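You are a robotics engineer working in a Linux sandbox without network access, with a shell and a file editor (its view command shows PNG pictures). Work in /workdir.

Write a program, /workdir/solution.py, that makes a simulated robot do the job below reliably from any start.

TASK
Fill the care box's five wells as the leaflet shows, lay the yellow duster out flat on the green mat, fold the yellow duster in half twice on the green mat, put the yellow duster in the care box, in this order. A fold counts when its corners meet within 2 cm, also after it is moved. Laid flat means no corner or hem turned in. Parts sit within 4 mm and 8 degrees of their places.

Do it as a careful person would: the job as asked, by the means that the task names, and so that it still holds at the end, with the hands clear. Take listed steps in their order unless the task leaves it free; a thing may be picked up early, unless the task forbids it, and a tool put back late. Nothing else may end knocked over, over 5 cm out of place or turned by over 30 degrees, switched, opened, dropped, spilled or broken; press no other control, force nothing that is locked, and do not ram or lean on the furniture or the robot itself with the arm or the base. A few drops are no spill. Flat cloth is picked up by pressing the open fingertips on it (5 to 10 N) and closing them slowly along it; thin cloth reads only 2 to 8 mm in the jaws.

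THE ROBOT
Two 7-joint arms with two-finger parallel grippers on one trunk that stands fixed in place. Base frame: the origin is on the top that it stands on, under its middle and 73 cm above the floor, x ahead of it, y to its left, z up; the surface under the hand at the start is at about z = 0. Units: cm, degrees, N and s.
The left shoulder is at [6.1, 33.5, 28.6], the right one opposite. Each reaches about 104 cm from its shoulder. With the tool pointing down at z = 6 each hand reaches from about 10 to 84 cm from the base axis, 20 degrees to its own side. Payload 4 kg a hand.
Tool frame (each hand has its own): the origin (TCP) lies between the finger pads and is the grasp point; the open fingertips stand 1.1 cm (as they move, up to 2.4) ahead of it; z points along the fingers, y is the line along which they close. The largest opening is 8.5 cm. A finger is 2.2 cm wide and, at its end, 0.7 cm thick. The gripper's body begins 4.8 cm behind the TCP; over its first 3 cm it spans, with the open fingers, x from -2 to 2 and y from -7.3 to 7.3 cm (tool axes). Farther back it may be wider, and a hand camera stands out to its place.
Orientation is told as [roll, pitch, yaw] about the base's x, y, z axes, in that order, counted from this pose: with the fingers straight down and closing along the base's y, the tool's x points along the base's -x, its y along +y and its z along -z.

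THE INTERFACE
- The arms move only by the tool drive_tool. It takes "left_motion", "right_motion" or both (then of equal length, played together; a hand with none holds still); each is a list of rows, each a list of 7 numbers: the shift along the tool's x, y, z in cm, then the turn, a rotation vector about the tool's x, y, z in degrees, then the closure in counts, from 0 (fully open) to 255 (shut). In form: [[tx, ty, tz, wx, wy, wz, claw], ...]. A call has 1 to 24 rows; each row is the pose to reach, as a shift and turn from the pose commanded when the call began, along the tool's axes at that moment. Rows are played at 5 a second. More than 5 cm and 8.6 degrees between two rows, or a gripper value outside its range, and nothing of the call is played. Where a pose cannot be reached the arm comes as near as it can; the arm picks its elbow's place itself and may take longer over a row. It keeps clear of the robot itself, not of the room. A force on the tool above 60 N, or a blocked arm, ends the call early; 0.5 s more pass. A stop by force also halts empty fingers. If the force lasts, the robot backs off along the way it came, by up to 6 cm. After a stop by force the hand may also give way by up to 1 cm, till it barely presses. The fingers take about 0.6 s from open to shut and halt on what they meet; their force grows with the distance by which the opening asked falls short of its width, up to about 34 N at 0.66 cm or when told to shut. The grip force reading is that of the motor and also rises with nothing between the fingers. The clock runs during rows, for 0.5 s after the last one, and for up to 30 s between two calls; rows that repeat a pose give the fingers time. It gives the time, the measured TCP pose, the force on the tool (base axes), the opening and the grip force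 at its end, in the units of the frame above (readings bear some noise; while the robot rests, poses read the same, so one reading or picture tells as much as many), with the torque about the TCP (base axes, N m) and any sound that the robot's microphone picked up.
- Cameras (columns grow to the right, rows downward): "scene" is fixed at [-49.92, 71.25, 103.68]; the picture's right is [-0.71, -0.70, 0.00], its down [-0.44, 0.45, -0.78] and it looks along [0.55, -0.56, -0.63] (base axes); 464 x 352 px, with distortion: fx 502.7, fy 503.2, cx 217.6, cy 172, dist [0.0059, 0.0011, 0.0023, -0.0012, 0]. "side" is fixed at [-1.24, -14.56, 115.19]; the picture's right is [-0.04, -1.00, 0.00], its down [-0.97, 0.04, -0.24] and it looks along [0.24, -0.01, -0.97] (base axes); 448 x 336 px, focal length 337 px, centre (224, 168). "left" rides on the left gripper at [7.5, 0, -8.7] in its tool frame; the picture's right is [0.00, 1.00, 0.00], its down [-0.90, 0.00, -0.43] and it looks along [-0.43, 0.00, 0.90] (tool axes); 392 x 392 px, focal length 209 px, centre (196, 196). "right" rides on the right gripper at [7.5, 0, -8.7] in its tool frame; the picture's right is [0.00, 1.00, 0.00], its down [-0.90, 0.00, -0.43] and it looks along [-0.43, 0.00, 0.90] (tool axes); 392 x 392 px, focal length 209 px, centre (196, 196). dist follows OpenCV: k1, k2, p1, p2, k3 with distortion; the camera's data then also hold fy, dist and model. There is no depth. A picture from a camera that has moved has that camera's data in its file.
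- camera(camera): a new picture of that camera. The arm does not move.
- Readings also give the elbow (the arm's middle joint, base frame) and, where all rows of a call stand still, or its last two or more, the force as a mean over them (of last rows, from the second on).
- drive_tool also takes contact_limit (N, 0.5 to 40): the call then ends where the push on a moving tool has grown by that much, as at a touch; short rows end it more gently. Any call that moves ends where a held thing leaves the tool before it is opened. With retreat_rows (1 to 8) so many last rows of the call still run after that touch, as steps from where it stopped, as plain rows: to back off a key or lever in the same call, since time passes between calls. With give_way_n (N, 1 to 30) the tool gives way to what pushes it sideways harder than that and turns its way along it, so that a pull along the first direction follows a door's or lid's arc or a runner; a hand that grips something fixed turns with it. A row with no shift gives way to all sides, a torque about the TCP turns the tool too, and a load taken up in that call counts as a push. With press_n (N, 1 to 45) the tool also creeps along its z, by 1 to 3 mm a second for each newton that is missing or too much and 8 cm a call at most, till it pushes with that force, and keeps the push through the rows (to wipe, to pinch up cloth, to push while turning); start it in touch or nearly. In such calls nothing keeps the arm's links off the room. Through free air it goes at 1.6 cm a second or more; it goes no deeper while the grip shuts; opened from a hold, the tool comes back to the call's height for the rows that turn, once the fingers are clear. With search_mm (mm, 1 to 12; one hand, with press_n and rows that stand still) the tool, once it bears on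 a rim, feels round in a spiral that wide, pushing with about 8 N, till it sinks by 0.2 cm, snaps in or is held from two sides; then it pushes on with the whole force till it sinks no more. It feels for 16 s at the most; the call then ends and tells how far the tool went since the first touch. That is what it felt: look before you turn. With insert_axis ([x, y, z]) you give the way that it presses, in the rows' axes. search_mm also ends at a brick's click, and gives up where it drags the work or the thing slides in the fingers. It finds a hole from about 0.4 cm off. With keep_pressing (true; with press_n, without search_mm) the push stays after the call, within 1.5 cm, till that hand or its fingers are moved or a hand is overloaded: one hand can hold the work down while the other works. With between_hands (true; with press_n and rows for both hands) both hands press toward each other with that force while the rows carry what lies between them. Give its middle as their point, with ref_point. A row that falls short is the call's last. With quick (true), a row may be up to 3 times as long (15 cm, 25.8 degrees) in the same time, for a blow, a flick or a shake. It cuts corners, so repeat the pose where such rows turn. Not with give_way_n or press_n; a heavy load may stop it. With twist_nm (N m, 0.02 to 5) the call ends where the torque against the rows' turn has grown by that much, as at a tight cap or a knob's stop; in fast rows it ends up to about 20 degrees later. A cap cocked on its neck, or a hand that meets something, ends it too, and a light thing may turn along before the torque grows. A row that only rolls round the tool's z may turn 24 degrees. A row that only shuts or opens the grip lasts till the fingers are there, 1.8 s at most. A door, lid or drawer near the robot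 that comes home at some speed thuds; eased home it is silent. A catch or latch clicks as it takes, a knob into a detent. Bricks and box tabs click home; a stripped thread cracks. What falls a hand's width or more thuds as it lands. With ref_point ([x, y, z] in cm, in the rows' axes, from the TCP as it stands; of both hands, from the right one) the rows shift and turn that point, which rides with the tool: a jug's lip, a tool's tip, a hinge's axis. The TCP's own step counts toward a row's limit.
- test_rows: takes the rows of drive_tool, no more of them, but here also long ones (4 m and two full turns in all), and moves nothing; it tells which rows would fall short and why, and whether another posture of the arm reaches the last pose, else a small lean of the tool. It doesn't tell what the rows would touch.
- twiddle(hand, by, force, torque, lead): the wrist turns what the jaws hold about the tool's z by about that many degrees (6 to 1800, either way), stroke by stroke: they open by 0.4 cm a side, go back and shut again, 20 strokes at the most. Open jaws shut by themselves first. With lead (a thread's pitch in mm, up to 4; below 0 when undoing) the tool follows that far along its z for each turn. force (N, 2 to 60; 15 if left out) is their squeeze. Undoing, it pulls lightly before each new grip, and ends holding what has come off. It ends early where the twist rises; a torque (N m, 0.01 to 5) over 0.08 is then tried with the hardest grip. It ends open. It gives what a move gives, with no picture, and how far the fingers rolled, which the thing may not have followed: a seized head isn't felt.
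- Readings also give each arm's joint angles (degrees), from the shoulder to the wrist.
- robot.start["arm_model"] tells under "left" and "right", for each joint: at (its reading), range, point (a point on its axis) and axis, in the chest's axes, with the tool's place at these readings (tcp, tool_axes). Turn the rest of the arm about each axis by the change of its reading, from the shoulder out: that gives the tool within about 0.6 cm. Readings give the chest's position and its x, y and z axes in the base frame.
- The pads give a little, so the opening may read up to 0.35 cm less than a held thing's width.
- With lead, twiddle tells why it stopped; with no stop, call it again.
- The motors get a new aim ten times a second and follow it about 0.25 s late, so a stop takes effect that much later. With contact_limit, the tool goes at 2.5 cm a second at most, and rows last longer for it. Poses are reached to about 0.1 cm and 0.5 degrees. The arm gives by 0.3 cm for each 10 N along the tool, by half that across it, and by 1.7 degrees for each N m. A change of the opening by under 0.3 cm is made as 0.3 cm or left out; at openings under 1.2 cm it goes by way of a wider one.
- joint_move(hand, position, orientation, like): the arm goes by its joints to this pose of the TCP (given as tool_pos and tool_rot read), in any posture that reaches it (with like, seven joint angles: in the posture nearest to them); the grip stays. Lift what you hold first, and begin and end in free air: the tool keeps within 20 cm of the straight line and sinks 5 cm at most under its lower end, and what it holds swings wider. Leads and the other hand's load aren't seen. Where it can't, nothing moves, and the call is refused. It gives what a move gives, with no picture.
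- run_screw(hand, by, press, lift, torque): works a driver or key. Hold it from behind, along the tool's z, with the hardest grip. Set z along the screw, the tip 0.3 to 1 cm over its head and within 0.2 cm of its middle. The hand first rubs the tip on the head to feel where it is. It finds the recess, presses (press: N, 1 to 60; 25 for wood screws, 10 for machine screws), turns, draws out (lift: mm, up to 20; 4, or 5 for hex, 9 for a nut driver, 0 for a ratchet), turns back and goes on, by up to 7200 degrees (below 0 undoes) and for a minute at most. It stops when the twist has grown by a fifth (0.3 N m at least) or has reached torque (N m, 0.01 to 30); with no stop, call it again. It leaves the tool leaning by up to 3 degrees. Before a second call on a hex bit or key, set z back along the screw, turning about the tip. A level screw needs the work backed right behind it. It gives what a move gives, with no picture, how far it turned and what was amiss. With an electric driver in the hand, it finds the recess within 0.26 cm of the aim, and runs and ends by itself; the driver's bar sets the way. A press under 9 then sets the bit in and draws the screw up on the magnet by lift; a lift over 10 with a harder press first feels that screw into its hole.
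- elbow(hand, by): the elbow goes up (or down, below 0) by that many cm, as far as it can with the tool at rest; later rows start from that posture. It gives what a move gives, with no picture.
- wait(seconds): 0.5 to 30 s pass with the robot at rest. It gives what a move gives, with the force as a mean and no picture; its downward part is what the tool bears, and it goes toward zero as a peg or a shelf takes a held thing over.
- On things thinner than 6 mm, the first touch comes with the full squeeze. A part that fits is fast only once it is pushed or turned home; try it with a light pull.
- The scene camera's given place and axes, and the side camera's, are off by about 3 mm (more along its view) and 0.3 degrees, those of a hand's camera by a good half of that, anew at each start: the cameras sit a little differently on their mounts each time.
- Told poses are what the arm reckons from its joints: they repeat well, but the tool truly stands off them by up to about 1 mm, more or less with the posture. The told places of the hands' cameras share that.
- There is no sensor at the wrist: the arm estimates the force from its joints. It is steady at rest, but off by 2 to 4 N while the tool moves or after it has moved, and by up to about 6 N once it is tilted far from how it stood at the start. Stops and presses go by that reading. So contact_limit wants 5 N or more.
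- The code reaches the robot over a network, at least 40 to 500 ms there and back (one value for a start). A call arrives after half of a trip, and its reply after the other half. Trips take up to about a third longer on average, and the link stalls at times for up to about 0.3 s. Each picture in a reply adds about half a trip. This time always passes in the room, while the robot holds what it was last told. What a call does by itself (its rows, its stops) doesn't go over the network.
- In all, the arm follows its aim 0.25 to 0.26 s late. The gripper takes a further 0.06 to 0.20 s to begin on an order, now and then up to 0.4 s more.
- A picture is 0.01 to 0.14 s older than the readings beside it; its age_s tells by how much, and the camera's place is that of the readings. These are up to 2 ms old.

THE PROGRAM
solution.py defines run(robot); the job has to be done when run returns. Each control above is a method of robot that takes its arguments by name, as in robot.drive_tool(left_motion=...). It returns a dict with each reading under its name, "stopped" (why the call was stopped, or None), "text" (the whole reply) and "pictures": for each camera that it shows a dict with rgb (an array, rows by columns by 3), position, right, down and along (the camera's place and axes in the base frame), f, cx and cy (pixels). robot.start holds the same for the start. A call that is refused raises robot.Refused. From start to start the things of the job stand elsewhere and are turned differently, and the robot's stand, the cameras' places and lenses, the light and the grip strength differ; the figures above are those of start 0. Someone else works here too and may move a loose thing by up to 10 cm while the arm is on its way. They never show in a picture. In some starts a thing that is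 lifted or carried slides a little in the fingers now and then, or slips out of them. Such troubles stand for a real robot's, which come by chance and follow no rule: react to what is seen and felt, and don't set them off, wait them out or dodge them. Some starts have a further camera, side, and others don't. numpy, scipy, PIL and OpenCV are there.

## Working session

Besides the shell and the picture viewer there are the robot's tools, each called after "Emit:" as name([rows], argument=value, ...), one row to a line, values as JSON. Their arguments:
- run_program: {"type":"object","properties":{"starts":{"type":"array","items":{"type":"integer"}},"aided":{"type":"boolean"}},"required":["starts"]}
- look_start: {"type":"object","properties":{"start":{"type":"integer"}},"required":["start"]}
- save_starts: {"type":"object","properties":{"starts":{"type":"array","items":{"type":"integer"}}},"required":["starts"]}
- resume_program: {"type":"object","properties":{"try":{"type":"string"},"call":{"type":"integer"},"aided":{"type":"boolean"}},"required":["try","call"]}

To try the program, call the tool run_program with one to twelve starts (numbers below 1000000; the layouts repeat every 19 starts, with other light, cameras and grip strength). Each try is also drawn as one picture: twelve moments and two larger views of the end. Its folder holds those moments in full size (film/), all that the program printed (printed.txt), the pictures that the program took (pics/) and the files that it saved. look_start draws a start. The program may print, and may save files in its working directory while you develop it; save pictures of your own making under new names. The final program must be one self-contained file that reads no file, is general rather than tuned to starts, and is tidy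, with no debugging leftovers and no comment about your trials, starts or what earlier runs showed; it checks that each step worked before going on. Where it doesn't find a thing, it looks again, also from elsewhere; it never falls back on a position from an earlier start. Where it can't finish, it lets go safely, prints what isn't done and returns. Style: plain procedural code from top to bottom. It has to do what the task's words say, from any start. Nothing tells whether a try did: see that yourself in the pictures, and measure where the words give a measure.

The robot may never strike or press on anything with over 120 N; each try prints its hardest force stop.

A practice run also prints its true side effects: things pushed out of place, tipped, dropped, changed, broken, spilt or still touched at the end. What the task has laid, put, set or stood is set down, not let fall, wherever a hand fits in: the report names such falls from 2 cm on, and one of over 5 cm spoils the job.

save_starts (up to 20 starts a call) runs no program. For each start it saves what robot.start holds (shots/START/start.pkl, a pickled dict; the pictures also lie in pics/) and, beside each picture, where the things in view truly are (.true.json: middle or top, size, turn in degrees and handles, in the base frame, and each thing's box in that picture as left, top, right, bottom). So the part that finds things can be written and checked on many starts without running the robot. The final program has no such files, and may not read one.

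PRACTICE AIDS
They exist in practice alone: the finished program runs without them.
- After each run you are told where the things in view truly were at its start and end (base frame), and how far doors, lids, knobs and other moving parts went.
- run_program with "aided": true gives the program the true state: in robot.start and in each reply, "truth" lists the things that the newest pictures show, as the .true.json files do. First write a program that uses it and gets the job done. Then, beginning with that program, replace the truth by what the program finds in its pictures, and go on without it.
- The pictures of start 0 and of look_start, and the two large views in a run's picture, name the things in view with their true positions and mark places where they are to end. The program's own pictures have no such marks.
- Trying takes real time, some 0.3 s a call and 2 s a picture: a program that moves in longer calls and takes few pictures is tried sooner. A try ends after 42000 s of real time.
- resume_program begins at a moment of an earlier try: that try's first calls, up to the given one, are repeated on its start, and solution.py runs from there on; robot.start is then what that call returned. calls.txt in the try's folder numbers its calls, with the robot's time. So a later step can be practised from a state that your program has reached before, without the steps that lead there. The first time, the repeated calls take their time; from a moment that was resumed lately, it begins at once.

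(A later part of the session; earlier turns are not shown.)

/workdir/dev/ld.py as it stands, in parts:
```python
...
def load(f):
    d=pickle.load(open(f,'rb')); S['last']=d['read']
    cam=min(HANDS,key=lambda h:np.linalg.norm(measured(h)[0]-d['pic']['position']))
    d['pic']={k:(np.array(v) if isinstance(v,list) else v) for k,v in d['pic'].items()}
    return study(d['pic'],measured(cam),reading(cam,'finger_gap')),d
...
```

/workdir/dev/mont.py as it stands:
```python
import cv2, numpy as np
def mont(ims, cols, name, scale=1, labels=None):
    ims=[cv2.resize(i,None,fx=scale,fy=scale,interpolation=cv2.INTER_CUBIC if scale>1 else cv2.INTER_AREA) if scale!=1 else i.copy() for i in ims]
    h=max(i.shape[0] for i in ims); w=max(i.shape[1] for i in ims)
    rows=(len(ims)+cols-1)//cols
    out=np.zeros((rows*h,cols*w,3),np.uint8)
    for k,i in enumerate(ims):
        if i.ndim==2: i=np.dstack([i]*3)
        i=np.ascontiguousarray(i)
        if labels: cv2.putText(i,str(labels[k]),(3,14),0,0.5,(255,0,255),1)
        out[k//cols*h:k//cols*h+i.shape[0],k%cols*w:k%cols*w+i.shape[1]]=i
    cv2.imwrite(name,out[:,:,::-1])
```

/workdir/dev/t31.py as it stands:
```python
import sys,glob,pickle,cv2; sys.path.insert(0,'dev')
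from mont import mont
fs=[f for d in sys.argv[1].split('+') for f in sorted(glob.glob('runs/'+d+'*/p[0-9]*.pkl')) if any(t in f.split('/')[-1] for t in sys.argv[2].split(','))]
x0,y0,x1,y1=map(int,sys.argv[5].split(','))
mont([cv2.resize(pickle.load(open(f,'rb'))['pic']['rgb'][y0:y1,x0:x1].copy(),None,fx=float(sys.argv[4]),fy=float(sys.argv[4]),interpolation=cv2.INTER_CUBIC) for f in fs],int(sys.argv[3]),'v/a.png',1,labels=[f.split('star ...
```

View /workdir/v/a.png

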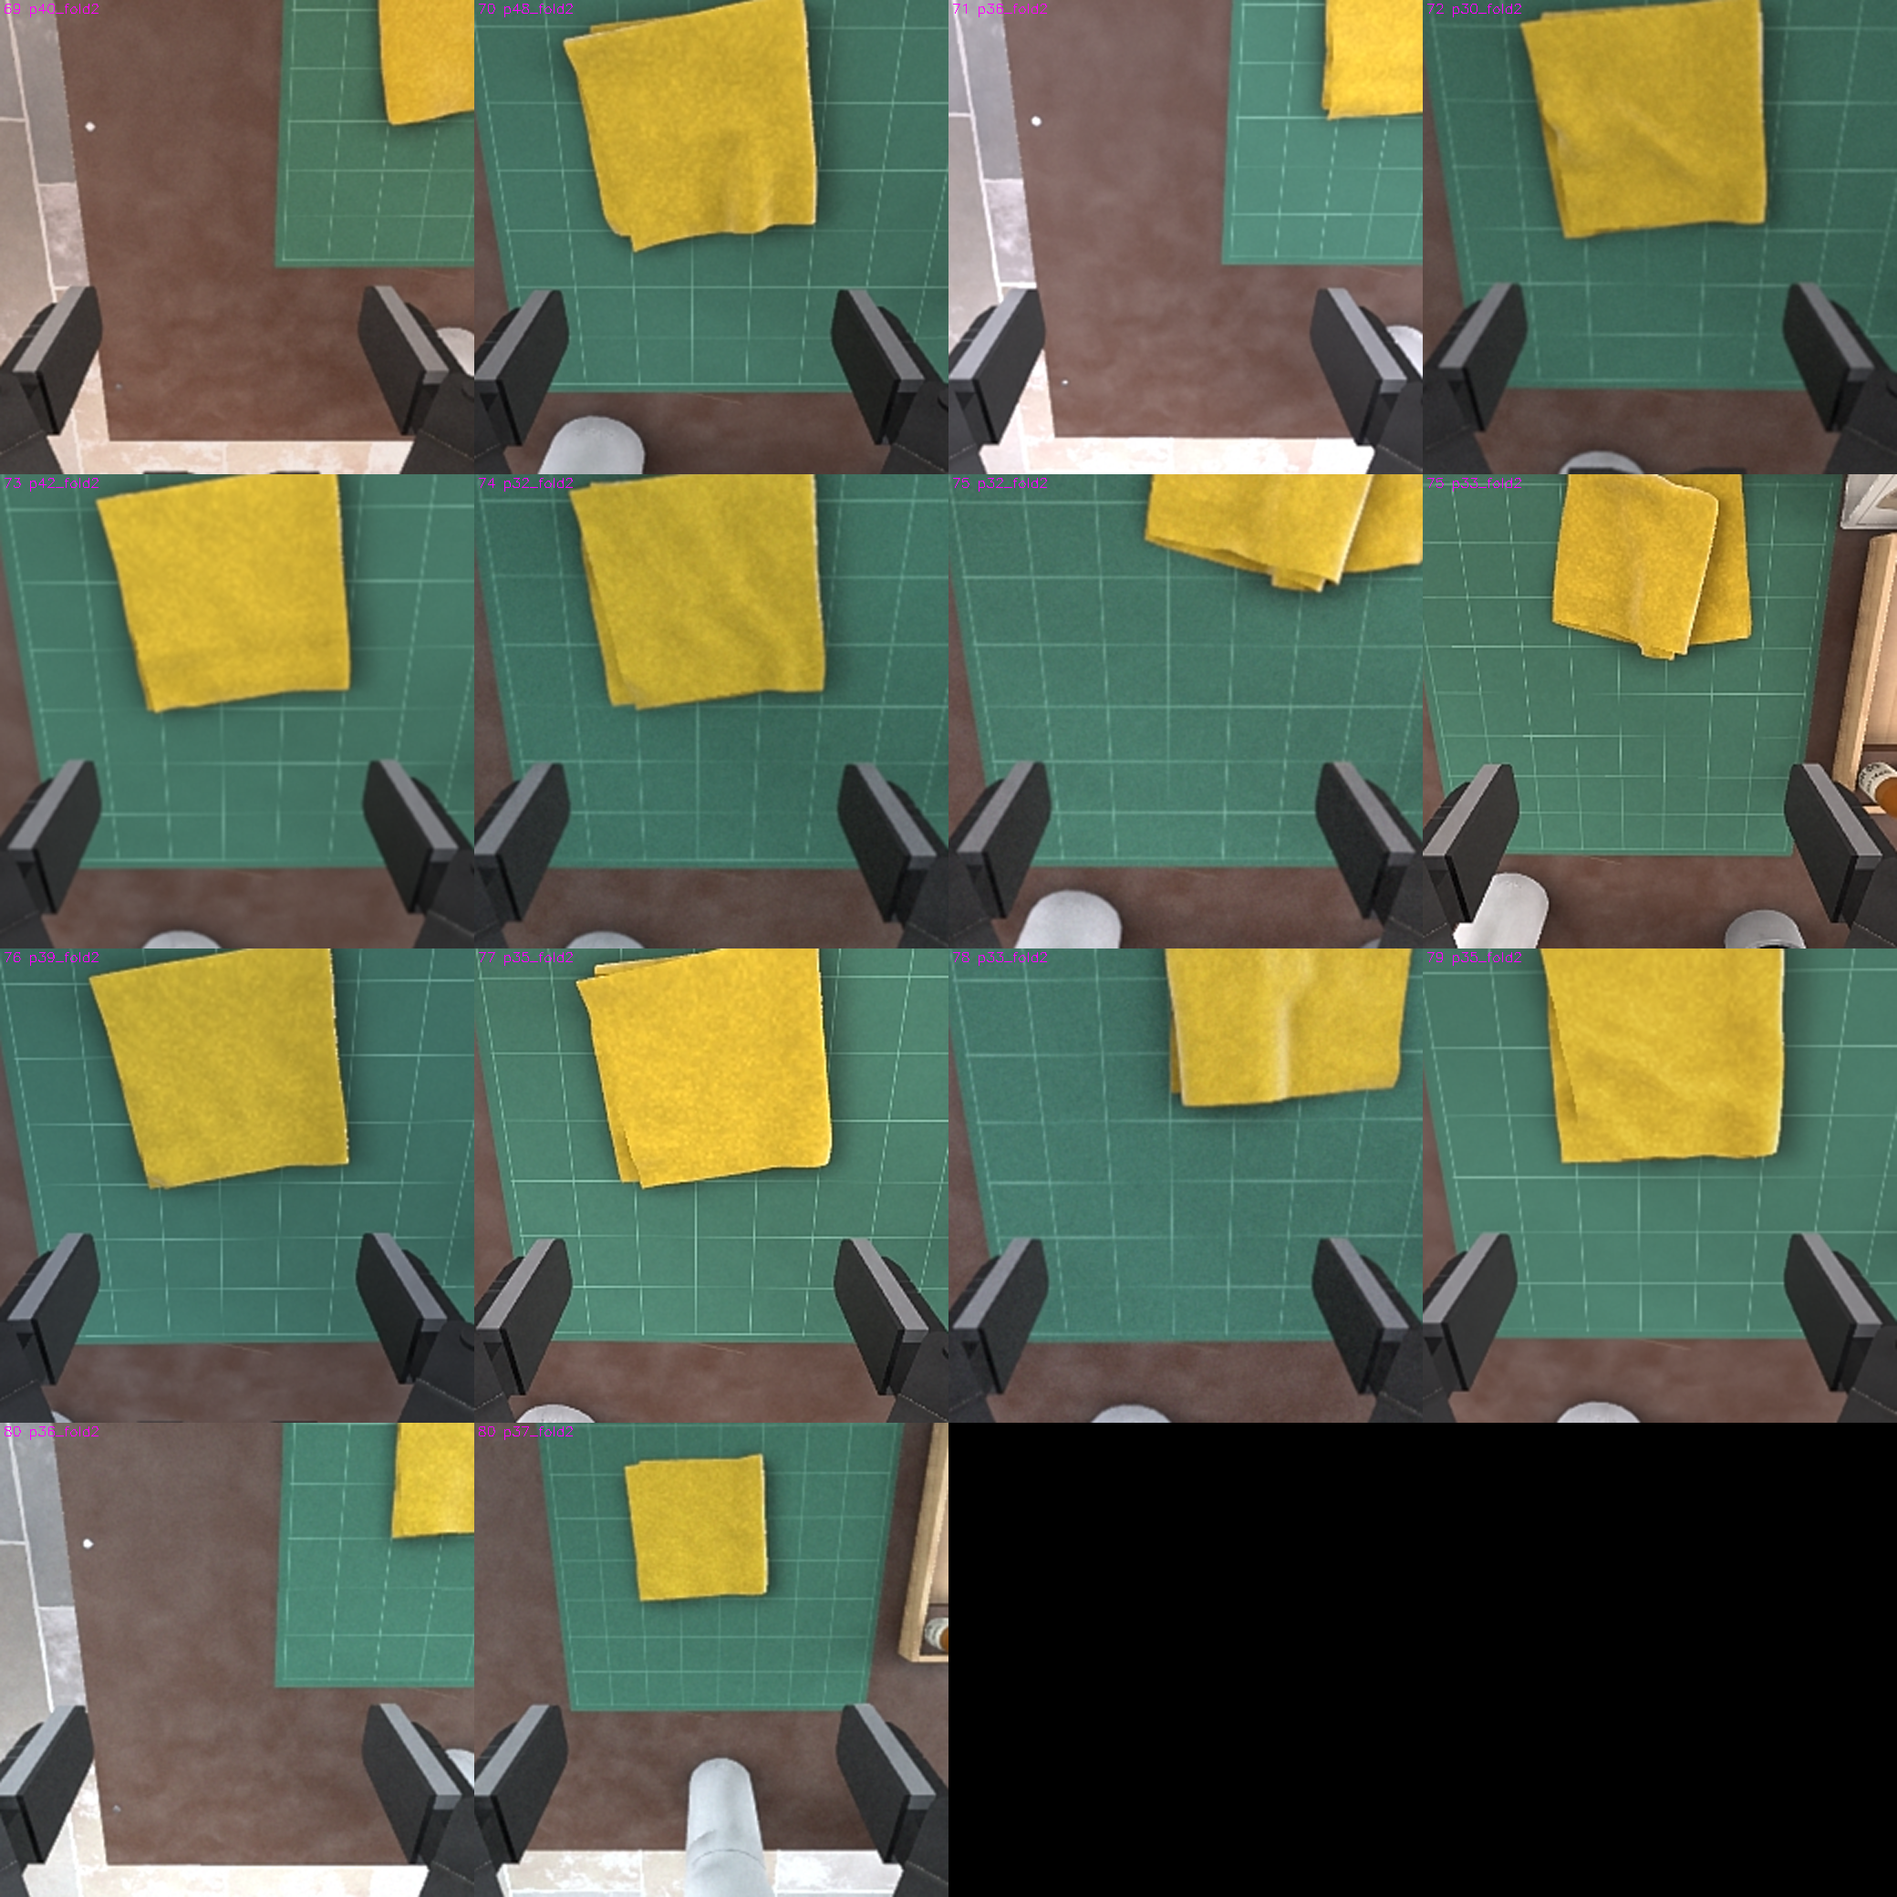

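```bash
cd /workdir; python3 dev/t41.py 047 | head -70; for d in runs/047*; do echo $d; grep -m3 -h "RESULT fold1\|VAR\|GAPS" $d/log.txt | cut -c1-150; grep -h "RESULT fold2" $d/log.txt; done; cat s/x9.py s/x8.py | head -60
```

```text
A  82 k0 tilt  0 pin (0.27, 0.27)   [1.0, 30.9]
A  86 k0 tilt -9 pin (0.19, 0.19)   [0.3, 31.1]
A  87 k1 tilt  0 pin (0.6, 0.41) R [0.43, 0.43] legs(Lt Lb Rb Rt) [10.5 10.7 10.6  9.5]  dL 0.2 dR 1.0 (was 0.1 -0.2) range 1.2  [1.4, 28.1]
A  88 k1 tilt  0 pin (0.24, 0.24)   [0.3, 31.0]
A  90 k1 tilt -9 pin (0.55, 0.48) R [0.43, 0.43] legs(Lt Lb Rb Rt) [10.9 10.7 10.9 11.1]  dL -0.2 dR -0.2 (was 0.4 -0.4) range 0.4 [0.8, 0.9, 1.1, 1.2, 1.3, 1.6] 
A  92 k3 tilt -9 pin (0.68, 0.24)   [0.7, 29.5]
M  81 k0 tilt -9 pin (0.47, 0.47) R [0.36, 0.36] legs(Lt Lb Rb Rt) [11.2 11.7 11.7 11.6]  dL 0.4 dR 0.1 (was 0.7 -0.3) range 0.5  [0.6, 29.5]
M  85 k0 tilt  0 pin (0.37, 0.37) R [0.37, 0.37] legs(Lt Lb Rb Rt) [ 9.6 11.4 11.8 11.3]  dL 1.9 dR 0.4 (was 1.1 -0.0) range 2.2  [1.8, 29.5]
M  87 k0 tilt -9 pin (0.65, 0.53) R [0.36, 0.36] legs(Lt Lb Rb Rt) [11.6 11.5 11.5 11.4]  dL -0.1 dR 0.1 (was -0.3 0.3) range 0.2  [0.4, 29.7]
M  82 k1 tilt  0 pin (0.65, 0.41) R [0.35, 0.35] legs(Lt Lb Rb Rt) [10.1 10.4 11.4 10. ]  dL 0.3 dR 1.4 (was 0.0 0.3) range 1.4  [1.1, 25.1]
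M  84 k1 tilt  0 pin (0.87, 0.19)   [0.6, 30.9]
M  90 k1 tilt  0 pin (0.48, 0.48) R [0.36, 0.36] legs(Lt Lb Rb Rt) [ 9.9 11.3 11.2 11.2]  dL 1.4 dR 0.0 (was 0.3 -0.3) range 1.4  [1.3, 28.0]
M  92 k1 tilt  0 pin (0.61, 0.61) R [0.41, 0.41] legs(Lt Lb Rb Rt) [10.8 11.2 11.7 11.6]  dL 0.3 dR 0.2 (was 0.5 -0.3) range 0.9  [0.6, 30.3]
M  86 k4 tilt -9 pin (0.34, 0.3)   [0.4, 31.2]
Z1 91 k0 tilt -9 pin (0.36, 0.32)   
Z1 92 k0 tilt  0 pin (0.0, 0.0)   [1.2, 30.5]
Z1 82 k1 tilt  0 pin (0.59, 0.24)   [1.0, 31.1]
Z1 86 k1 tilt -9 pin (0.49, 0.46) R [0.42, 0.42] legs(Lt Lb Rb Rt) [ 9.6 10.5 11.1 10.6]  dL 0.9 dR 0.4 (was 0.2 0.3) range 1.5  [1.0, 30.3]
Z1 88 k2 tilt  0 pin (0.51, 0.51) R [0.4, 0.4] legs(Lt Lb Rb Rt) [9.6 9.6 9.4 9.4]  dL 0.1 dR -0.1 (was -0.3 0.2) range 0.3  [0.6, 29.3]
Z2 89 k0 tilt  0 pin (0.24, 0.24)   
Z2 92 k1 tilt  0 pin (0.2, 0.2)   [1.3, 30.1]
Z2 82 k2 tilt  0 pin (0.65, 0.41) R [0.43, 0.43] legs(Lt Lb Rb Rt) [ 7.8  8.2 11.   9.4]  dL 0.4 dR 1.6 (was -0.3 0.7) range 3.2  [0.9, 29.7]
Z2 86 k2 tilt -9 pin (0.53, 0.53) R [0.72, 0.72] legs(Lt Lb Rb Rt) [ 9.9 10.8 11.  10.8]  dL 0.9 dR 0.2 (was 0.9 0.4) range 1.2  [1.0, 30.5]
Z3 82 k0 tilt  0 pin (0.73, 0.59) R [0.51, 0.51] legs(Lt Lb Rb Rt) [ 9.6  9.6 12.2 12. ]  dL 0.1 dR 0.2 (was -0.1 0.3) range 2.6  [0.4, 31.1]
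Z3 84 k0 tilt  0 pin (0.15, 0.15)   [0.7, 30.9]
Z3 90 k0 tilt  0 pin None   [0.4, 31.0]
Z3 92 k0 tilt  0 pin (0.65, 0.24)   [0.6, 31.0]
Z3 86 k3 tilt -9 pin (0.34, 0.3)   [0.6, 31.0]
Z4 87 k0 tilt -9 pin (0.6, 0.41) R [0.48, 0.48] legs(Lt Lb Rb Rt) [11.  10.8 11.1 10.8]  dL -0.2 dR 0.2 (was -0.2 0.4) range 0.3  [0.5, 30.6]
Z4 88 k0 tilt -9 pin (0.51, 0.51) R [1.89, 0.4] legs(Lt Lb Rb Rt) [11.1 11.3 12.1 12.3]  dL 0.2 dR -0.2 (was -0.1 -0.0) range 1.2  [0.4, 30.4]
Z4 90 k0 tilt  0 pin None   [0.7, 31.3]
Z4 84 k2 tilt  0 pin (0.56, 0.53) R [0.28, 0.28] legs(Lt Lb Rb Rt) [12.7 12.4 12.4 15. ]  dL -0.3 dR -2.6 (was -0.3 -0.6) range 2.7  [3.3, 29.0]
Z4 92 k2 tilt  0 pin (0.82, 0.24)   [0.8, 30.8]
Z4 86 k5 tilt -9 pin (0.3, 0.3)   [0.4, 30.5]
runs/047_start81
[299.5|2466|122] RESULT fold1 [0.4, 0.9, 31.0, 31.3, 31.7, 32.0]
[299.5|2466|122] VAR {'inset': 1.25, 'tilt': -9, 'mode': 'M'} 0
[339.8|2863|134] GAPS [0.47, 0.36] [0.47, 0.36] [52.82 30.84  5.29] [43.96 30.83  2.94]
runs/047_start82
[210.0|1735|88] RESULT fold1 [0.3, 1.1, 31.1, 31.3, 31.8, 32.0]
[210.0|1735|88] VAR {'inset': 1.3, 'tilt': 0, 'mode': 'A'} 0
[262.2|2032|114] VAR {'inset': 1.3, 'tilt': 0, 'mode': 'Z1'} 1
runs/047_start83
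[312.9|2428|134] RESULT fold1 [0.7, 2.1, 30.2, 30.2, 31.5, 31.5]
[412.2|3066|176] RESULT fold1 [1.0, 2.1, 30.0, 30.2, 31.4, 31.6]
runs/047_start84
[313.8|2745|126] RESULT fold1 [0.7, 1.2, 31.2, 31.3, 31.7, 31.8]
[313.8|2745|126] VAR {'inset': 1.3, 'tilt': 0, 'mode': 'Z3'} 0
[366.9|3024|152] VAR {'inset': 1.3, 'tilt': 0, 'mode': 'M'} 1
runs/047_start85
[256.9|2154|113] RESULT fold1 [0.8, 1.4, 30.2, 30.7, 31.6, 32.1]
[576.3|4316|245] RESULT fold1 [0.4, 1.9, 30.6, 30.7, 31.7, 31.8]
[576.3|4316|245] VAR {'inset': 1.3, 'tilt': 0, 'mode': 'M'} 0
runs/047_start86
[375.1|2635|164] RESULT fold1 [0.4, 0.9, 31.3, 31.4, 31.5, 31.6]
[375.1|2635|164] VAR {'inset': 1.25, 'tilt': -9, 'mode': 'A'} 0
[433.6|2997|190] VAR {'inset': 1.25, 'tilt': -9, 'mode': 'Z1'} 1
runs/047_start87
[209.3|1734|98] RESULT fold1 [0.6, 0.8, 31.3, 31.5, 31.6, 31.8]
[209.3|1734|98] VAR {'inset': 1.25, 'tilt': -9, 'mode': 'M'} 0
[244.7|2137|110] GAPS [0.53, 0.36] [0.53, 0.36] [51.22 25.8   5.34] [42.37 25.82  2.99]
runs/047_start88
[263.0|2135|104] RESULT fold1 [0.4, 0.4, 31.5, 31.5, 31.6, 31.6]
[263.0|2136|104] VAR {'inset': 1.25, 'tilt': -9, 'mode': 'Z4'} 0
[301.7|2521|116] GAPS [0.51, 1.89] [0.51, 0.4] [50.54 30.97  5.34] [39.44 30.75  3.02]
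runs/047_start89
[946.2|5476|446] RESULT fold1 [0.3, 1.4, 31.4, 31.5, 31.5, 31.5]
[946.2|5476|446] VAR {'inset': 1.3, 'tilt': 0, 'mode': 'Z2'} 0
runs/047_start90
[259.7|2226|103] RESULT fold1 [0.5, 0.9, 31.1, 31.4, 31.4, 31.7]
[259.7|2226|103] VAR {'inset': 1.3, 'tilt': 0, 'mode': 'Z3'} 0
[300.3|2437|125] VAR {'inset': 1.3, 'tilt': 0, 'mode': 'M'} 1
[726.5|5317|296] RESULT fold2 [0.8, 0.9, 1.1, 1.2, 1.3, 1.6]
runs/047_start91
[927.7|5360|431] RESULT fold1 [0.3, 0.5, 31.5, 31.6, 31.7, 31.8]
[927.7|5360|431] VAR {'inset': 1.25, 'tilt': -9, 'mode': 'Z1'} 0
runs/047_start92
[192.7|1730|89] RESULT fold1 [0.8, 1.4, 30.6, 31.2, 31.7, 32.3]
[192.7|1730|89] VAR {'inset': 1.3, 'tilt': 0, 'mode': 'Z1'} 0
[224.7|1890|105] VAR {'inset': 1.3, 'tilt': 0, 'mode': 'Z2'} 1


def put_duster_away():
    shape = look_at_duster(on_mat(-8, 33), 46, tag='heap')
    n = int(round(S['robot'].start['right_tool_pos'][0] * 100)) // 4
    while True:
        outline = spread(shape)
        log('RESULT flat')
        n += 1; V['shift'] = (0, 0.25, 0.5)[n % 3]; log('VAR', V['shift'])
        shape = fold_once(outline)
        pairs('fold1')
        if not is_folded(shape['outline'], SIDE / 2, SIDE):
            continue
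        shape = fold_again(shape['outline'])
        pairs('fold2')
        if is_folded(shape['outline'], SIDE / 2, SIDE / 2):
            shape = stow(shape['outline'])
            pairs('stow')
        if time.time() - T0 > LIMIT - 1500: return


def setup(robot, mat):
    begin(robot)
    S.update(mat=(at(mat, 0), 0.0), box=(at(mat, 0) + [1.5, -37, 0], 0.0), parts={}, trail=0)


def prepare(outline, gap=4.2, far_in=1.6, shift=0.3):
    far_left, near_left, near_right, far_right = corners(outline)
    far, near = ((a + b) / 2 + shift * unit(a - b) for a, b in ((far_left, far_right), (near_left, near_right)))
    yaw = heading(far - near)
    left = at(far - far_in * way(yaw), 0.5)
    pl = at_tips(left, downward(yaw, -12))
    pr = at_tips(at(near - 1 * way(yaw), 2.5), downward(yaw + 180, -18))
    ways = {'left': next(ways_to('left', (pl[0] + [0, 10, 9], pl[1])))[:-1] + [(pl[0] + 6 * UP, pl[1], claw(gap))],
            'right': next(ways_to('right', (pr[0] + [0, -10, 9], pr[1])))[:-1] + [(pr[0] + 3 * UP, pr[1], claw(7))]}
    if not reachable(ways):
        repose('right', (pr[0] + [-4, -20, 20], pr[1]))
        ways['right'] = [(pr[0] + [0, -10, 9], pr[1]), (pr[0] + 3 * UP, pr[1], claw(7))]
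    move(ways, hold=2)
    move({'left': [(pl[0] + 0.3 * UP, pl[1])], 'right': [pr]}, step=2.5)
    pinch(['left'], gap, 6)
    return far, near, yaw, left


def run(robot):
    setup(robot, [39.4, 33.5])
    o = trace(picture('left', 'start'), on_mat(4.6, -3))['outline']; du('start')
    exec(open_args)
    print(''.join(l.split(']', 1)[1] for l in open('log.txt') if 'LAG' not in l and 'GRIPS' not in l).replace('duster', '').replace(', ', ' '))
```

```bash
cd /workdir; cat s/places.py | sed -n 1,110p; cat s/vision.py
```

```text
# ---------------------------------------------------------------- finding the mat and the box

MAT_SIDE, MAT_TOP = 42.0, 0.2
BOX_LENGTH, BOX_WIDTH, BOX_RIM, BOX_WALL = 28.0, 25.0, 3.6, 0.8
INSERT_WIDTH = 6.2
WELL_TOP, WELL_ROW = 3.0, -10.11            # height of the wells' mouths; their row, from the box's middle
WELLS = ((9.2, 1.9), (4.0, 2.5), (-1.2, 1.8), (-5.7, 1.8))     # place along the row, radius
SLOT = (-9.8, 4.7, 2.6)                  # place along the row, length, width
ORIGIN = np.zeros(3)


def placed(points, poses):
    """Points of a level thing for each pose (x, y, yaw[, rise])."""
    c, s = np.cos(np.radians(poses[:, 2:3])), np.sin(np.radians(poses[:, 2:3]))
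    x, y, z = points.T
    return np.stack([poses[:, :1] + c * x - s * y, poses[:, 1:2] + s * x + c * y, z + poses[:, 3:].sum(1, keepdims=True)], -1)


def grid(xs, ys, z):
    return np.array([[x, y, z] for x in xs for y in ys], float)


def search_table(pics, material, inside, outside):
    """The pose (x, y, yaw) at which the points inside show the material and those outside do not, and how well."""
    points = np.vstack([inside, outside])
    signs = np.concatenate([np.full(len(inside), 1 / len(inside)), np.full(len(outside), -1 / len(outside))]) / 2
    votes = [blur((2 * pic['maps'][material] - 1) * pic['open'], 1.5) for pic in pics]

    def score(poses):
        world = placed(points, poses)
        return np.clip(sum(sample(v, project(pic, world)) for pic, v in zip(pics, votes)), -1, 1) @ signs

    poses = np.array([[x, y, a] for x in range(16, 66, 3) for y in range(-60, 62, 3) for a in range(-36, 37, 12)], float)
    return max((climb(score, pose, [1.5, 1.5, 4], 4) for pose in poses[np.argsort(-score(poses))[:4]]), key=lambda r: r[1])


def sides_of(loop):
    """The middles of a loop's sides and their outward directions."""
    outs = np.cross(np.roll(loop, -1, 0) - loop, UP)
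    return (loop + np.roll(loop, -1, 0)) / 2, outs / np.linalg.norm(outs, axis=1, keepdims=True)


def fit_edges(pic, tint, edges, pose, step, hidden=False):
    """Shifts a level thing (x, y, yaw, rise) till the tint grows across its edges. Returns its pose and the contrast."""
    points, across = edges
    pose = np.array(pose, float)
    free = cv2.erode(pic['open'] * ~np.asarray(hidden), np.ones((7, 7)), borderValue=0)
    weights = sample(free, project(pic, placed(points, pose[None])))[0]
    pixel = np.linalg.norm(at(pose, 0) - pic['position']) / pic['f']
    for reach in (step, step / 2, 0):
        image = blur(pic['tone'] @ np.float32(tint), max(0.6 * reach / pixel, 0.3))
        gap = max(reach, pixel) * across

        def score(poses):
            a, b = (sample(image, project(pic, placed(points + s * gap, poses))) for s in (1, -1))
            return np.tanh(3 * (a - b)) @ weights / max(weights.sum(), 1)

        size = max(reach / 2, 0.06)
        pose, contrast = climb(score, pose, [size, size, 2 * size, size * (reach < step)], 3)
    return pose, contrast


def clearest(pics, pose):
    """The picture that shows a place best."""
    return min(pics, key=lambda pic: np.linalg.norm(project(pic, at(pose, 0)) - [pic['cx'], 0.6 * pic['cy']]))


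def find_mat(pics):
    inside = np.vstack([frame(ORIGIN, 0, side, side, MAT_TOP, 4) for side in (MAT_SIDE - 3, MAT_SIDE / 2)])
    pose, fit = search_table(pics, 'green', inside, frame(ORIGIN, 0, MAT_SIDE + 3, MAT_SIDE + 3, MAT_TOP, 4))
    points, outs = sides_of(frame(ORIGIN, 0, MAT_SIDE, MAT_SIDE, MAT_TOP))
    pose = fit_edges(clearest(pics, pose), [-1, 1, 0], (points, -outs), [*pose, 0], 0.8)[0]
    return (at(pose, 0), float(pose[2])) if fit > 0.55 else None


def floor_under(points):
    """Height of what lies under points: the table, the mat, the box's floor or its insert."""
    z = np.zeros(len(points))
    for (centre, yaw), low, high, top in ((S['mat'], (-21, -21), (21, 21), MAT_TOP), (S['box'], (-14, -12.5), (14, 12.5), BOX_WALL),
                                          (S['box'], (-14, -12.5), (-7, 12.5), WELL_TOP)):
        local = (points[:, :2] - centre[:2]) @ turn(UP, yaw)[:2, :2]
        z[((local > low) & (local < high)).all(axis=1)] = top
    return z


def fit_box(pic, pose, step, hidden=False):
    """The box's pose (x, y, yaw, rise) from where its pale wood meets the table and the dark insert, and from the wells."""
    eye = (pic['position'] - at(pose, 0)) @ turn(UP, pose[2])
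    wall, facing = sides_of(frame(ORIGIN, 0, BOX_LENGTH, BOX_WIDTH, BOX_RIM, 0.8))
    wall[((eye - wall) * facing).sum(axis=1) > 0, 2] = 0
    insert, outs = sides_of(frame([WELL_ROW, 0], 0, INSERT_WIDTH, BOX_WIDTH - 2 * BOX_WALL, WELL_TOP, 0.6))
    beyond = ((eye - insert) * outs).sum(axis=1) > 0
    insert[beyond, 2] = np.where(outs[beyond, 0] > 0.5, BOX_WALL, BOX_RIM)
    mouths = [ring([WELL_ROW, along], radius, WELL_TOP, 40) for along, radius in WELLS]
    mouths.append(frame([WELL_ROW, SLOT[0]], 0, *SLOT[1:], WELL_TOP, 0.3))
    edges = [(wall, -facing), (insert, outs)] + [sides_of(mouth) for mouth in mouths]
    return fit_edges(pic, [0.5, 0.5, 0], [np.vstack(e) for e in zip(*edges)], [*pose[:3], 0], step, hidden)


def find_box(pics):
    inside = np.vstack([grid(range(-5, 13, 4), range(-10, 11, 4), 1.5),
                        frame(ORIGIN, 0, BOX_LENGTH - BOX_WALL, BOX_WIDTH - BOX_WALL, BOX_RIM, 4)])
    outside = np.vstack([grid((-11.5, -8.5), range(-10, 11, 2), WELL_TOP),
                         frame(ORIGIN, 0, BOX_LENGTH + 4, BOX_WIDTH + 4, 2, 3)])
    pose, fit = search_table(pics, 'wood', inside, outside)
    pose = fit_box(clearest(pics, pose), pose, 0.7)[0]
    return (at(pose, 0), float(pose[2])) if fit > 0.4 else None


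# ---------------------------------------------------------------- seeing

MAST = (((-3.8, -3.8, 4), (3.8, 3.8, 8)), ((-11, -2.7, 8), (6.5, 2.7, 11)),
        *(((-0.3 * z - 4, -2.2, 10 + z), (-0.3 * z + 2.5, 2.2, 15 + z)) for z in range(0, 30, 5)))


def project(pic, points):
    d = np.asarray(points, float) - pic['position']
    depth = np.maximum(d @ pic['along'], 0.5)
    return np.stack([pic['cx'] + pic['f'] * (d @ pic['right']) / depth,
                     pic['cy'] + pic['f'] * (d @ pic['down']) / depth], axis=-1)


def sample(image, uv):
    """Values of an image at a table of picture positions; 0 outside."""
    uv = (uv - 0.5).astype(np.float32)
    return cv2.remap(image, uv[..., 0], uv[..., 1], cv2.INTER_LINEAR)


def blur(image, sigma):
    return cv2.GaussianBlur(image, (0, 0), sigma)


def between(x, low, high, soft):
    return np.clip(np.minimum(x - low, high - x) / soft + 0.5, 0, 1)


def cover(pic, points):
    """The part of a picture that a convex thing with these points covers."""
    mask, ahead = np.zeros(pic['rgb'].shape[:2], np.uint8), points[(points - pic['position']) @ pic['along'] > 0]
    if len(ahead):
        cv2.fillConvexPoly(mask, cv2.convexHull(project(pic, ahead).astype(np.int32)), 1)
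    return mask > 0


def corners_of(low, high):
    return np.array([[x, y, z] for x in (low[0], high[0]) for y in (low[1], high[1]) for z in (low[2], high[2])])


def study(pic, pose, gap):
    """Adds to a hand camera's picture how much each pixel looks like each material, and where the robot hides the view."""
    rgb = pic['rgb'].astype(np.float32)
    pic['tone'] = tone = np.log(blur(rgb, 0.7) + 8)
    red, blue, light = tone[..., 0] - tone[..., 1], tone[..., 2] - tone[..., 1], tone[..., 1]
    shade = np.clip(70 * np.log(rgb[..., 1] + 8) - 140, 0, 255).astype(np.uint8)
    speckle = blur(cv2.medianBlur(cv2.absdiff(shade, cv2.medianBlur(shade, 7)), 5).astype(np.float32), 1)
    tan = between(blur(red + blue, 1), -0.3, 0.075, 0.06) * between(blur(red - blue, 1), 0.12, 0.8, 0.1)
    gold = between(red, -0.08, 0.47, 0.08) * between(blue, -3, -0.38, 0.12)
    glare = between(red, -0.05, 0.07, 0.04) * between(light, 5.15, 9, 0.2) * np.interp(blue, [-0.25, -0.1, 0.04, 0.08], [1, 0.55, 0.55, 0])
    pic['maps'] = dict(
        sage=between(red, -0.3, -0.06, 0.06) * between(blue, -0.2, 0.09, 0.06),
        blue=between(blue, 0.095, 0.6, 0.08) * between(red, -0.4, 0.04, 0.06),
        gold=np.maximum(gold, glare).astype(np.float32),
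        amber=between(red, 0.33, 1.5, 0.1) * between(blue, -3, -0.24, 0.12),
        white=between(red + blue, -0.16, 0.05, 0.06) * between(red - blue, -0.08, 0.28, 0.08) * between(light, 4.5, 9, 0.4),
        black=between(red, -0.1, 0.1, 0.06) * between(blue, -0.08, 0.16, 0.06) * between(light, 0, 4.9, 0.5),
        cork=tan * between(speckle, 2.6, 99, 1.6) * between(blur(light, 1.5), 4.1, 9, 0.3),
        wood=tan * between(light, 4.7, 9, 0.3),
        green=between(red, -1, -0.25, 0.1) * between(blue, -0.4, 0.05, 0.06))
    tip = np.interp(gap, [4, 8.5], [TIP, 1.1])
    hidden = np.zeros(light.shape, bool)
    for s in (1, -1):
        for low, high in (((-1.2, s * gap / 2, tip - 3.8), (1.2, s * (gap / 2 + 0.9), tip + 0.1)),
                          ((-2, s * (gap / 2 + 0.2), -6), (1.7, s * 7.5, tip - 3.6)), ((-3, 0, -7), (2.2, s * 7.5, -4.8))):
            hidden |= cover(pic, corners_of(low, high) @ pose[1].T + pose[0])
    for low, high in MAST:
        hidden |= cover(pic, corners_of(low, high))
    pic['open'] = (~hidden).astype(np.float32)
    return pic


def climb(score, start, steps, rounds=5):
    """Pattern search for the best of score, which rates a whole table of guesses at once."""
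    best, steps = np.array(start, float), np.array(steps, float)
    free = np.flatnonzero(steps)
    moves = np.zeros((3 ** len(free), len(best)))
    moves[:, free] = np.array(list(np.ndindex(*[3] * len(free)))) - 1
    moves = moves[np.argsort(np.abs(moves).sum(axis=1), kind='stable')]
    moves = moves[np.abs(moves).sum(axis=1) <= 2]
    for _ in range(rounds):
        for _ in range(8):
            values = score(best + moves * steps)
            k = int(np.argmax(values))
            best = best + moves[k] * steps
            if k == 0:
                break
        steps = steps / 2
    return best, float(values[k])
```

```bash
cd /workdir; grep -n "def obstacles" -A22 s/*.py | cut -d- -f2- | head -40; grep -n "def leaflet" -A10 s/models.py s/parts.py; sed -n 94,112p runs/047_start87/calls.txt | cut -c1-120; grep -n "fold1\|mat\|VAR\|pinched\|HEM" runs/047_start87/log.txt | head -30 | cut -c1-220; grep -n "def first_look" -A25 s/parts.py
```

```text
s/parts.py:7:def obstacles(but=None):
8-    """Points on what a hand must keep off: the robot's feet and mast, the box, the leaflet and the other parts."""
9-    points = [ring(ORIGIN, 4.8, z) for z in (2, 5)] + [frame([-2.5, 0], 0, 17.5, 5, z) for z in (8, 11)]
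10-    points += [ring([-0.3 * z, 0], 2.5, 10 + z, 8) for z in range(0, 50, 3)]
11-    points += [ring(s, 6.0, z, 24) for s in SHOULDER.values() for z in range(2, 36, 2)]
12-    centre, yaw = S['box']
13-    points += [frame(centre, yaw, BOX_LENGTH - d, BOX_WIDTH - d, BOX_RIM, 0.5) for d in (0, 2 * BOX_WALL)]
14-    points += [frame(centre + WELL_ROW * way(yaw), yaw, INSERT_WIDTH, BOX_WIDTH - 2, WELL_TOP)]
15-    points += [body(name, pose[:3], part_axes(pose)[0])[::2] for name, pose in S['parts'].items() if name != but]
16-    return np.vstack(points + [leaflet()])
17-
18-
19-def leaflet():
20-    return in_box([[15 + 0.35 * z, y, z] for y in range(-26, 17, 3) for z in range(3, 28, 3)])
21-
22-
23-def in_box(points):
24-    centre, yaw = S['box']
25-    return centre + np.asarray(points, float) @ turn(UP, yaw).T
26-
27-
28-def well_mouth(index):
29-    return in_box([WELL_ROW, (*WELLS, SLOT)[index][0], WELL_TOP])
s/parts.py:19:def leaflet():
s/parts.py-20-    return in_box([[15 + 0.35 * z, y, z] for y in range(-26, 17, 3) for z in range(3, 28, 3)])
s/parts.py-21-
s/parts.py-22-
s/parts.py-23-def in_box(points):
s/parts.py-24-    centre, yaw = S['box']
s/parts.py-25-    return centre + np.asarray(points, float) @ turn(UP, yaw).T
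s/parts.py-26-
s/parts.py-27-
s/parts.py-28-def well_mouth(index):
s/parts.py-29-    return in_box([WELL_ROW, (*WELLS, SLOT)[index][0], WELL_TOP])
94 202.6 s test_rows
95 205.5 s drive_tool
96 205.6 s test_rows
97 209.3 s drive_tool
98 209.3 s camera
99 209.5 s test_rows
100 215.3 s drive_tool
101 216.7 s drive_tool
102 218.1 s drive_tool
103 219.1 s drive_tool
104 227.6 s drive_tool
105 229.4 s drive_tool
106 229.4 s camera
107 231.0 s drive_tool
108 231.1 s camera
109 243.5 s drive_tool
110 244.7 s drive_tool
111 244.7 s camera
112 245.7 s drive_tool
5:[ 40.1| 195|19] pinched [0.24] [0.19] gap 3.6 F 7
11:[ 76.1| 613|35] pinched [0.55, 0.55] [0.24, 0.24] gap 4.2 F 7
21:[110.2|1083|50] pinched [0.55, 0.24] [0.36, 0.24] gap 4.2 F 7
39:[193.9|1629|90] pinched [0.55, 0.84] [0.24, 0.24] gap 4.6 F 10
43:[209.3|1734|98] fold1 duster [[35.5, 9.5, 0.8], [34.8, 9.7, 1.0], [34.6, 41.3, 0.4], [35.1, 41.0, 0.3]] 1.7 0.53
45:[209.3|1734|98] RESULT fold1 [0.6, 0.8, 31.3, 31.5, 31.6, 31.8]
47:[209.3|1734|98] VAR {'inset': 1.25, 'tilt': -9, 'mode': 'M'} 0
50:[229.4|1912|105] pinched [0.65] [0.53] gap 4.4 F 6
52:[231.0|1937|108] HEM [42.36 25.78  1.2 ] [39.66 25.77  1.2 ]
68:[318.6|2611|146] pinched [0.77, 0.6] [0.67, 0.55] gap 4.2 F 7
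78:[354.2|2914|161] pinched [0.43, 0.72] [0.24, 0.67] gap 2.8 F 5
85:[389.5|3194|175] pinched [0.17, 0.55] [0.17, 0.29] gap 3.0 F 4
92:[425.0|3428|189] pinched [0.41, 0.24] [0.24, 0.24] gap 4.2 F 7
110:[508.4|3931|229] pinched [0.67, 0.72] [0.24, 0.24] gap 4.6 F 10
114:[524.5|4046|237] fold1 duster [[35.6, 9.8, 0.3], [34.9, 9.4, 0.4], [34.9, 41.0, 0.5], [35.2, 41.2, 0.5]] 1.7 0.53
116:[524.5|4046|237] RESULT fold1 [0.4, 0.8, 31.2, 31.4, 31.6, 31.8]
118:[524.5|4046|237] VAR {'inset': 1.25, 'tilt': -9, 'mode': 'Z4'} 0
121:[543.5|4173|244] pinched [0.6] [0.41] gap 4.4 F 6
123:[544.8|4186|247] HEM [43.2  25.69  1.2 ] [37.9  25.72  1.2 ]
134:[586.4|4477|269] VAR {'inset': 1.3, 'tilt': 0, 'mode': 'A'} 1
137:[606.9|4615|276] pinched [0.6] [0.41] gap 4.4 F 6
139:[608.8|4639|279] HEM [40.91 26.29  1.2 ] [41.26 26.29  1.2 ]
243:def first_look():
244-    """Finds the mat and the box. Returns the pictures."""
245-    pics = []
246-    for x, shift in ((36, 0), (30, 14), (42, -14)):
247-        move({h: [(np.array([x, measured(h)[0][1] + shift, 40.0]), S['aim'][h][1])] for h in HANDS}, hold=1)
248-        pics += [picture(hand, 'first') for hand in HANDS]
249-        S['mat'], S['box'] = find_mat(pics), find_box(pics)
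250-        if S['mat'] and S['box']:
251-            return pics
252-    raise Failed('the mat or the box is nowhere to be seen')
253-
254-
255-def read_leaflet():
256-    """The well for each part, in the order of work. The sizes tell all but the two pots, whose order the leaflet shows."""
257-    for eye in ([0, -18, 30], [-2, -10, 30], [2, -20, 27]):
258-        R = downward(S['box'][1] + 180, -15)
259-        move({'right': [(in_box(eye) - R @ EYE, R)]}, hold=1)
260-        pic = picture('right', 'leaflet')
261-        sheet = cover(pic, in_box([[15 + 0.35 * z, y, z] for y in (-25, 0) for z in (1, 25)])) & (pic['open'] > 0)
262-        tone = pic['tone']
263-        paper = np.median(tone[sheet & (tone[..., 1] >= np.percentile(tone[sheet][:, 1], 70))], axis=0)
264-        red, blue = ((tone - paper) @ np.float32(tint) for tint in ([1, -1, 0], [0, -1, 1]))
265-        spots = [blur(sheet * shade, 3) for shade in (-red - np.abs(blue), np.minimum(blue, -2 * red))]
266-        (_, green, _, at_green), (_, slate, _, at_blue) = (cv2.minMaxLoc(spot) for spot in spots)
267-        apart = np.subtract(at_green, at_blue)
268-        log('leaflet', green, slate, at_green, at_blue)  #D
```

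```bash
cd /workdir; python3 dev/t31.py 047_start87+047_start88+047_start90 arch,ridge_r,ridge_l 6 1.5 96,130,296,330; cat dev/t39.py
```

```text
import sys,glob,pickle,cv2; sys.path.insert(0,'dev')
from mont import mont
fs=[]
for spec in sys.argv[2].split('+'):
    n,r=spec.split(':'); a,b=map(int,r.split('-'))
    for k in range(a,b+1): fs+=glob.glob('runs/%s_start%s/p%02d_*.pkl'%(sys.argv[1],n,k))
x0,y0,x1,y1=map(int,sys.argv[5].split(','))
mont([cv2.resize(pickle.load(open(f,'rb'))['pic']['rgb'][y0:y1,x0:x1].copy(),None,fx=float(sys.argv[4]),fy=float(sys.argv[4]),interpolation=cv2.INTER_CUBIC) for f in fs],int(sys.argv[3]),'v/a.png',1,labels=[f.split('start')[1].split('/')[0]+' '+f.split('/')[-1][:-4] for f in fs])
```

View /workdir/v/a.png

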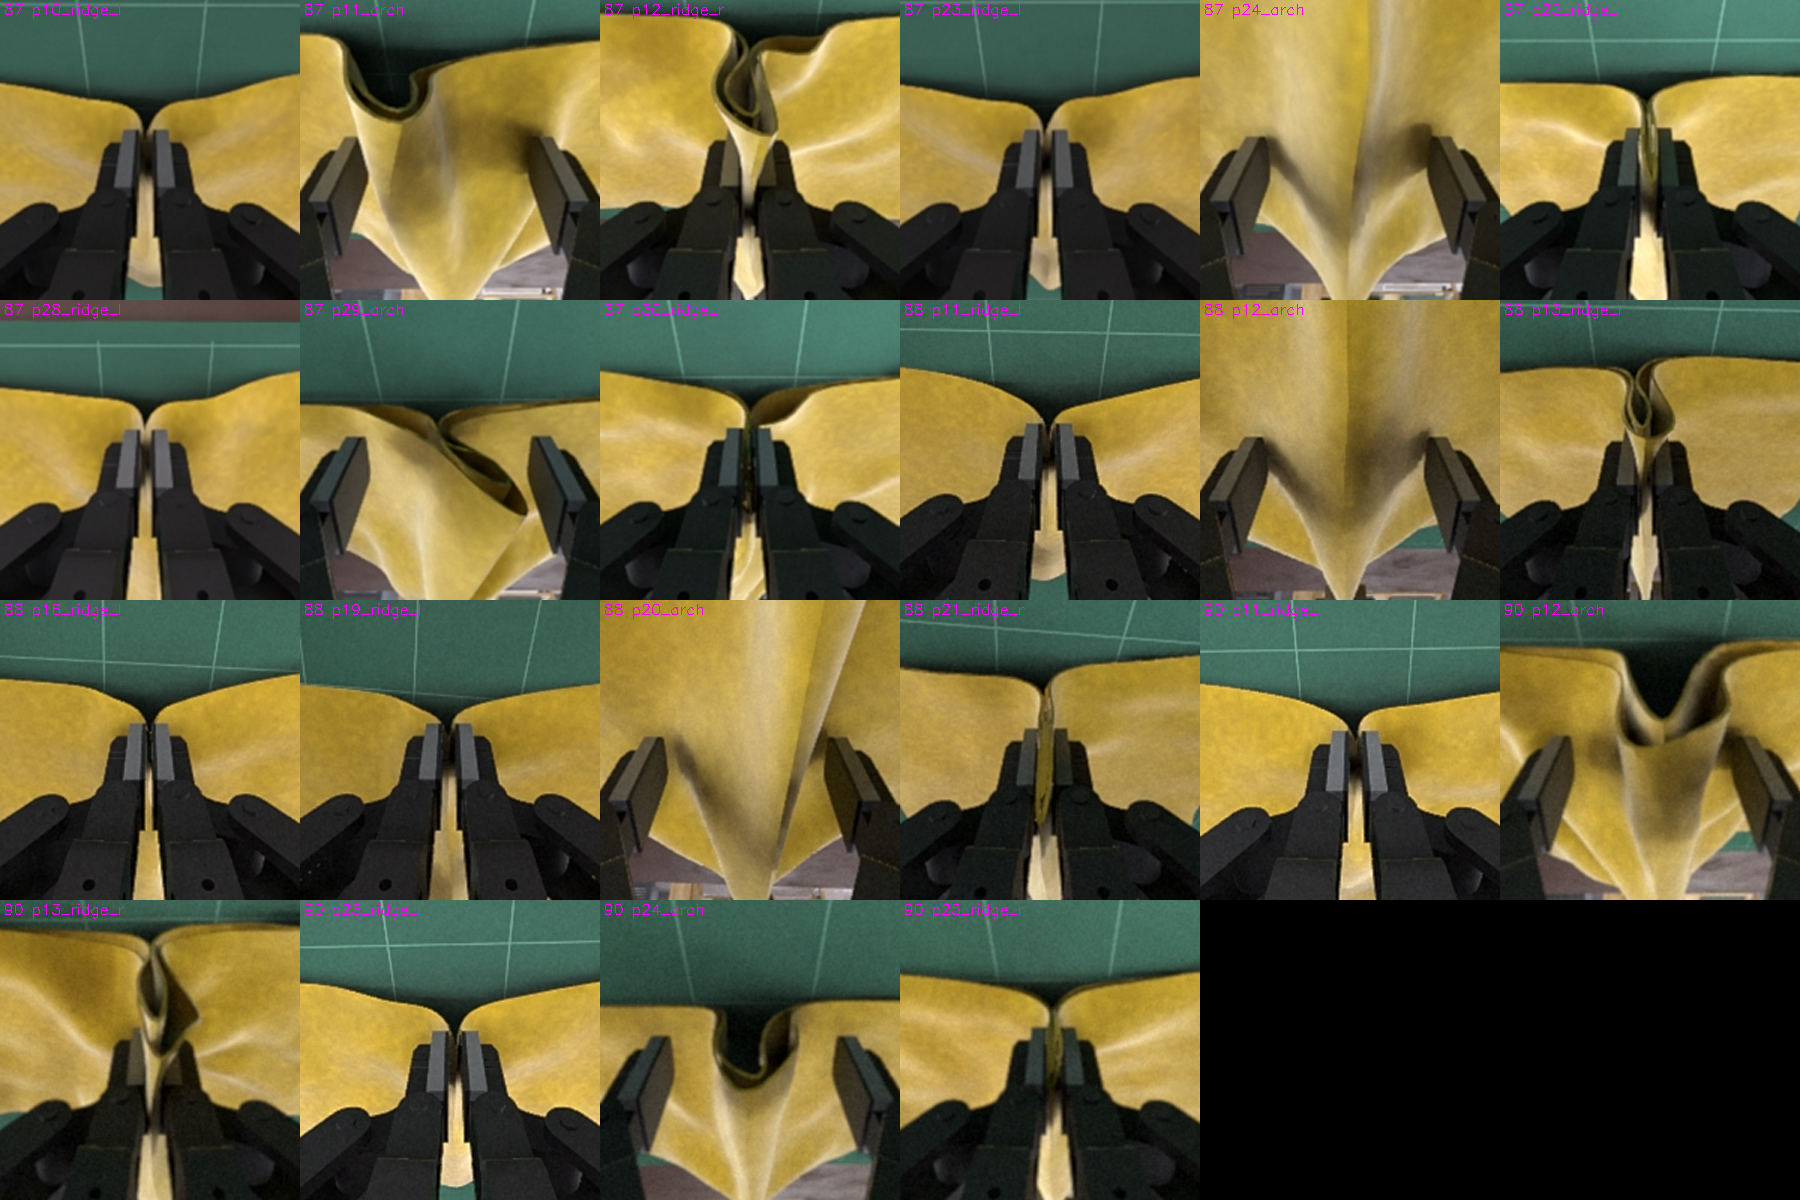

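```bash
cd /workdir; cat dev/t40.py; python3 dev/t40.py 2>&1 | tail -50; head -12 runs/047_start87/printed.txt; python3 - <<'EOF'
import pickle,glob
for s in (87,88,82,90,92):
    d=pickle.load(open(sorted(glob.glob('/workdir/runs/047_start%d/p0*.pkl'%s))[-1],'rb'))
    print(s,[(t['name'],t.get('centre') or t.get('top')) for t in d['truth'] if 'mat' in t['name'] or 'box' in t['name']])
EOF
```

```text
import sys,glob,re,ast,numpy as np
np.set_printoptions(precision=1,suppress=True,linewidth=200)
R=[]
for pat in sys.argv[1].split('+'):
  for d in sorted(glob.glob('runs/'+pat+'*')):
    L=open(d+'/log.txt').read().split('\n'); flat=None; to=None; prev=None
    for l in L:
        m=re.search(r'LAY span \S+ to (\d+)',l)
        if m: to=int(m.group(1))
        m=re.search(r'\] (\w+) duster (\[\[.*\]\])',l)
        if m:
            C=np.array(ast.literal_eval(m.group(2)))
            if m.group(1) in('smooth','op','ironed'): flat=C
            if m.group(1)=='fold1' and flat is not None:
                o=np.argsort(flat[:,0]); near,far=o[:2],o[2:]
                near=near[np.argsort(-flat[near,1])]; far=far[np.argsort(-flat[far,1])]
                e=C[far]-C[near]
                if np.abs(e).max()<2: R.append((to,*e[0],*e[1]))
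R=np.array(R)
for to in (0,180):
    r=R[R[:,0]==to][:,1:]; print(to,len(r),'far-near  left xyz, right xyz: mean',r.mean(0).round(2),'sd',r.std(0).round(2))
Traceback (most recent call last):
  File "/workdir/dev/t40.py", line 4, in <module>
    for pat in sys.argv[1].split('+'):
               ~~~~~~~~^^^
IndexError: list index out of range
87 [('green mat', [34.5, 28.5, 0.2]), ('care box', [39.1, -8.5, 0.8]), ('care box', [36.0, -8.5, 1.8])]
88 [('green mat', [39.5, 33.5, 0.2]), ('care box', [44.1, -3.5, 0.8]), ('care box', [41.0, -3.5, 1.8])]
82 [('green mat', [39.5, 13.5, 0.2]), ('care box', [44.1, -23.5, 0.8]), ('care box', [41.0, -23.5, 1.8])]
90 [('green mat', [39.5, 33.5, 0.2]), ('care box', [44.1, -3.5, 0.8]), ('care box', [41.0, -3.5, 1.8])]
92 [('green mat', [39.5, 23.5, 0.2]), ('care box', [44.1, -13.5, 0.8]), ('care box', [41.0, -13.5, 1.8])]
```

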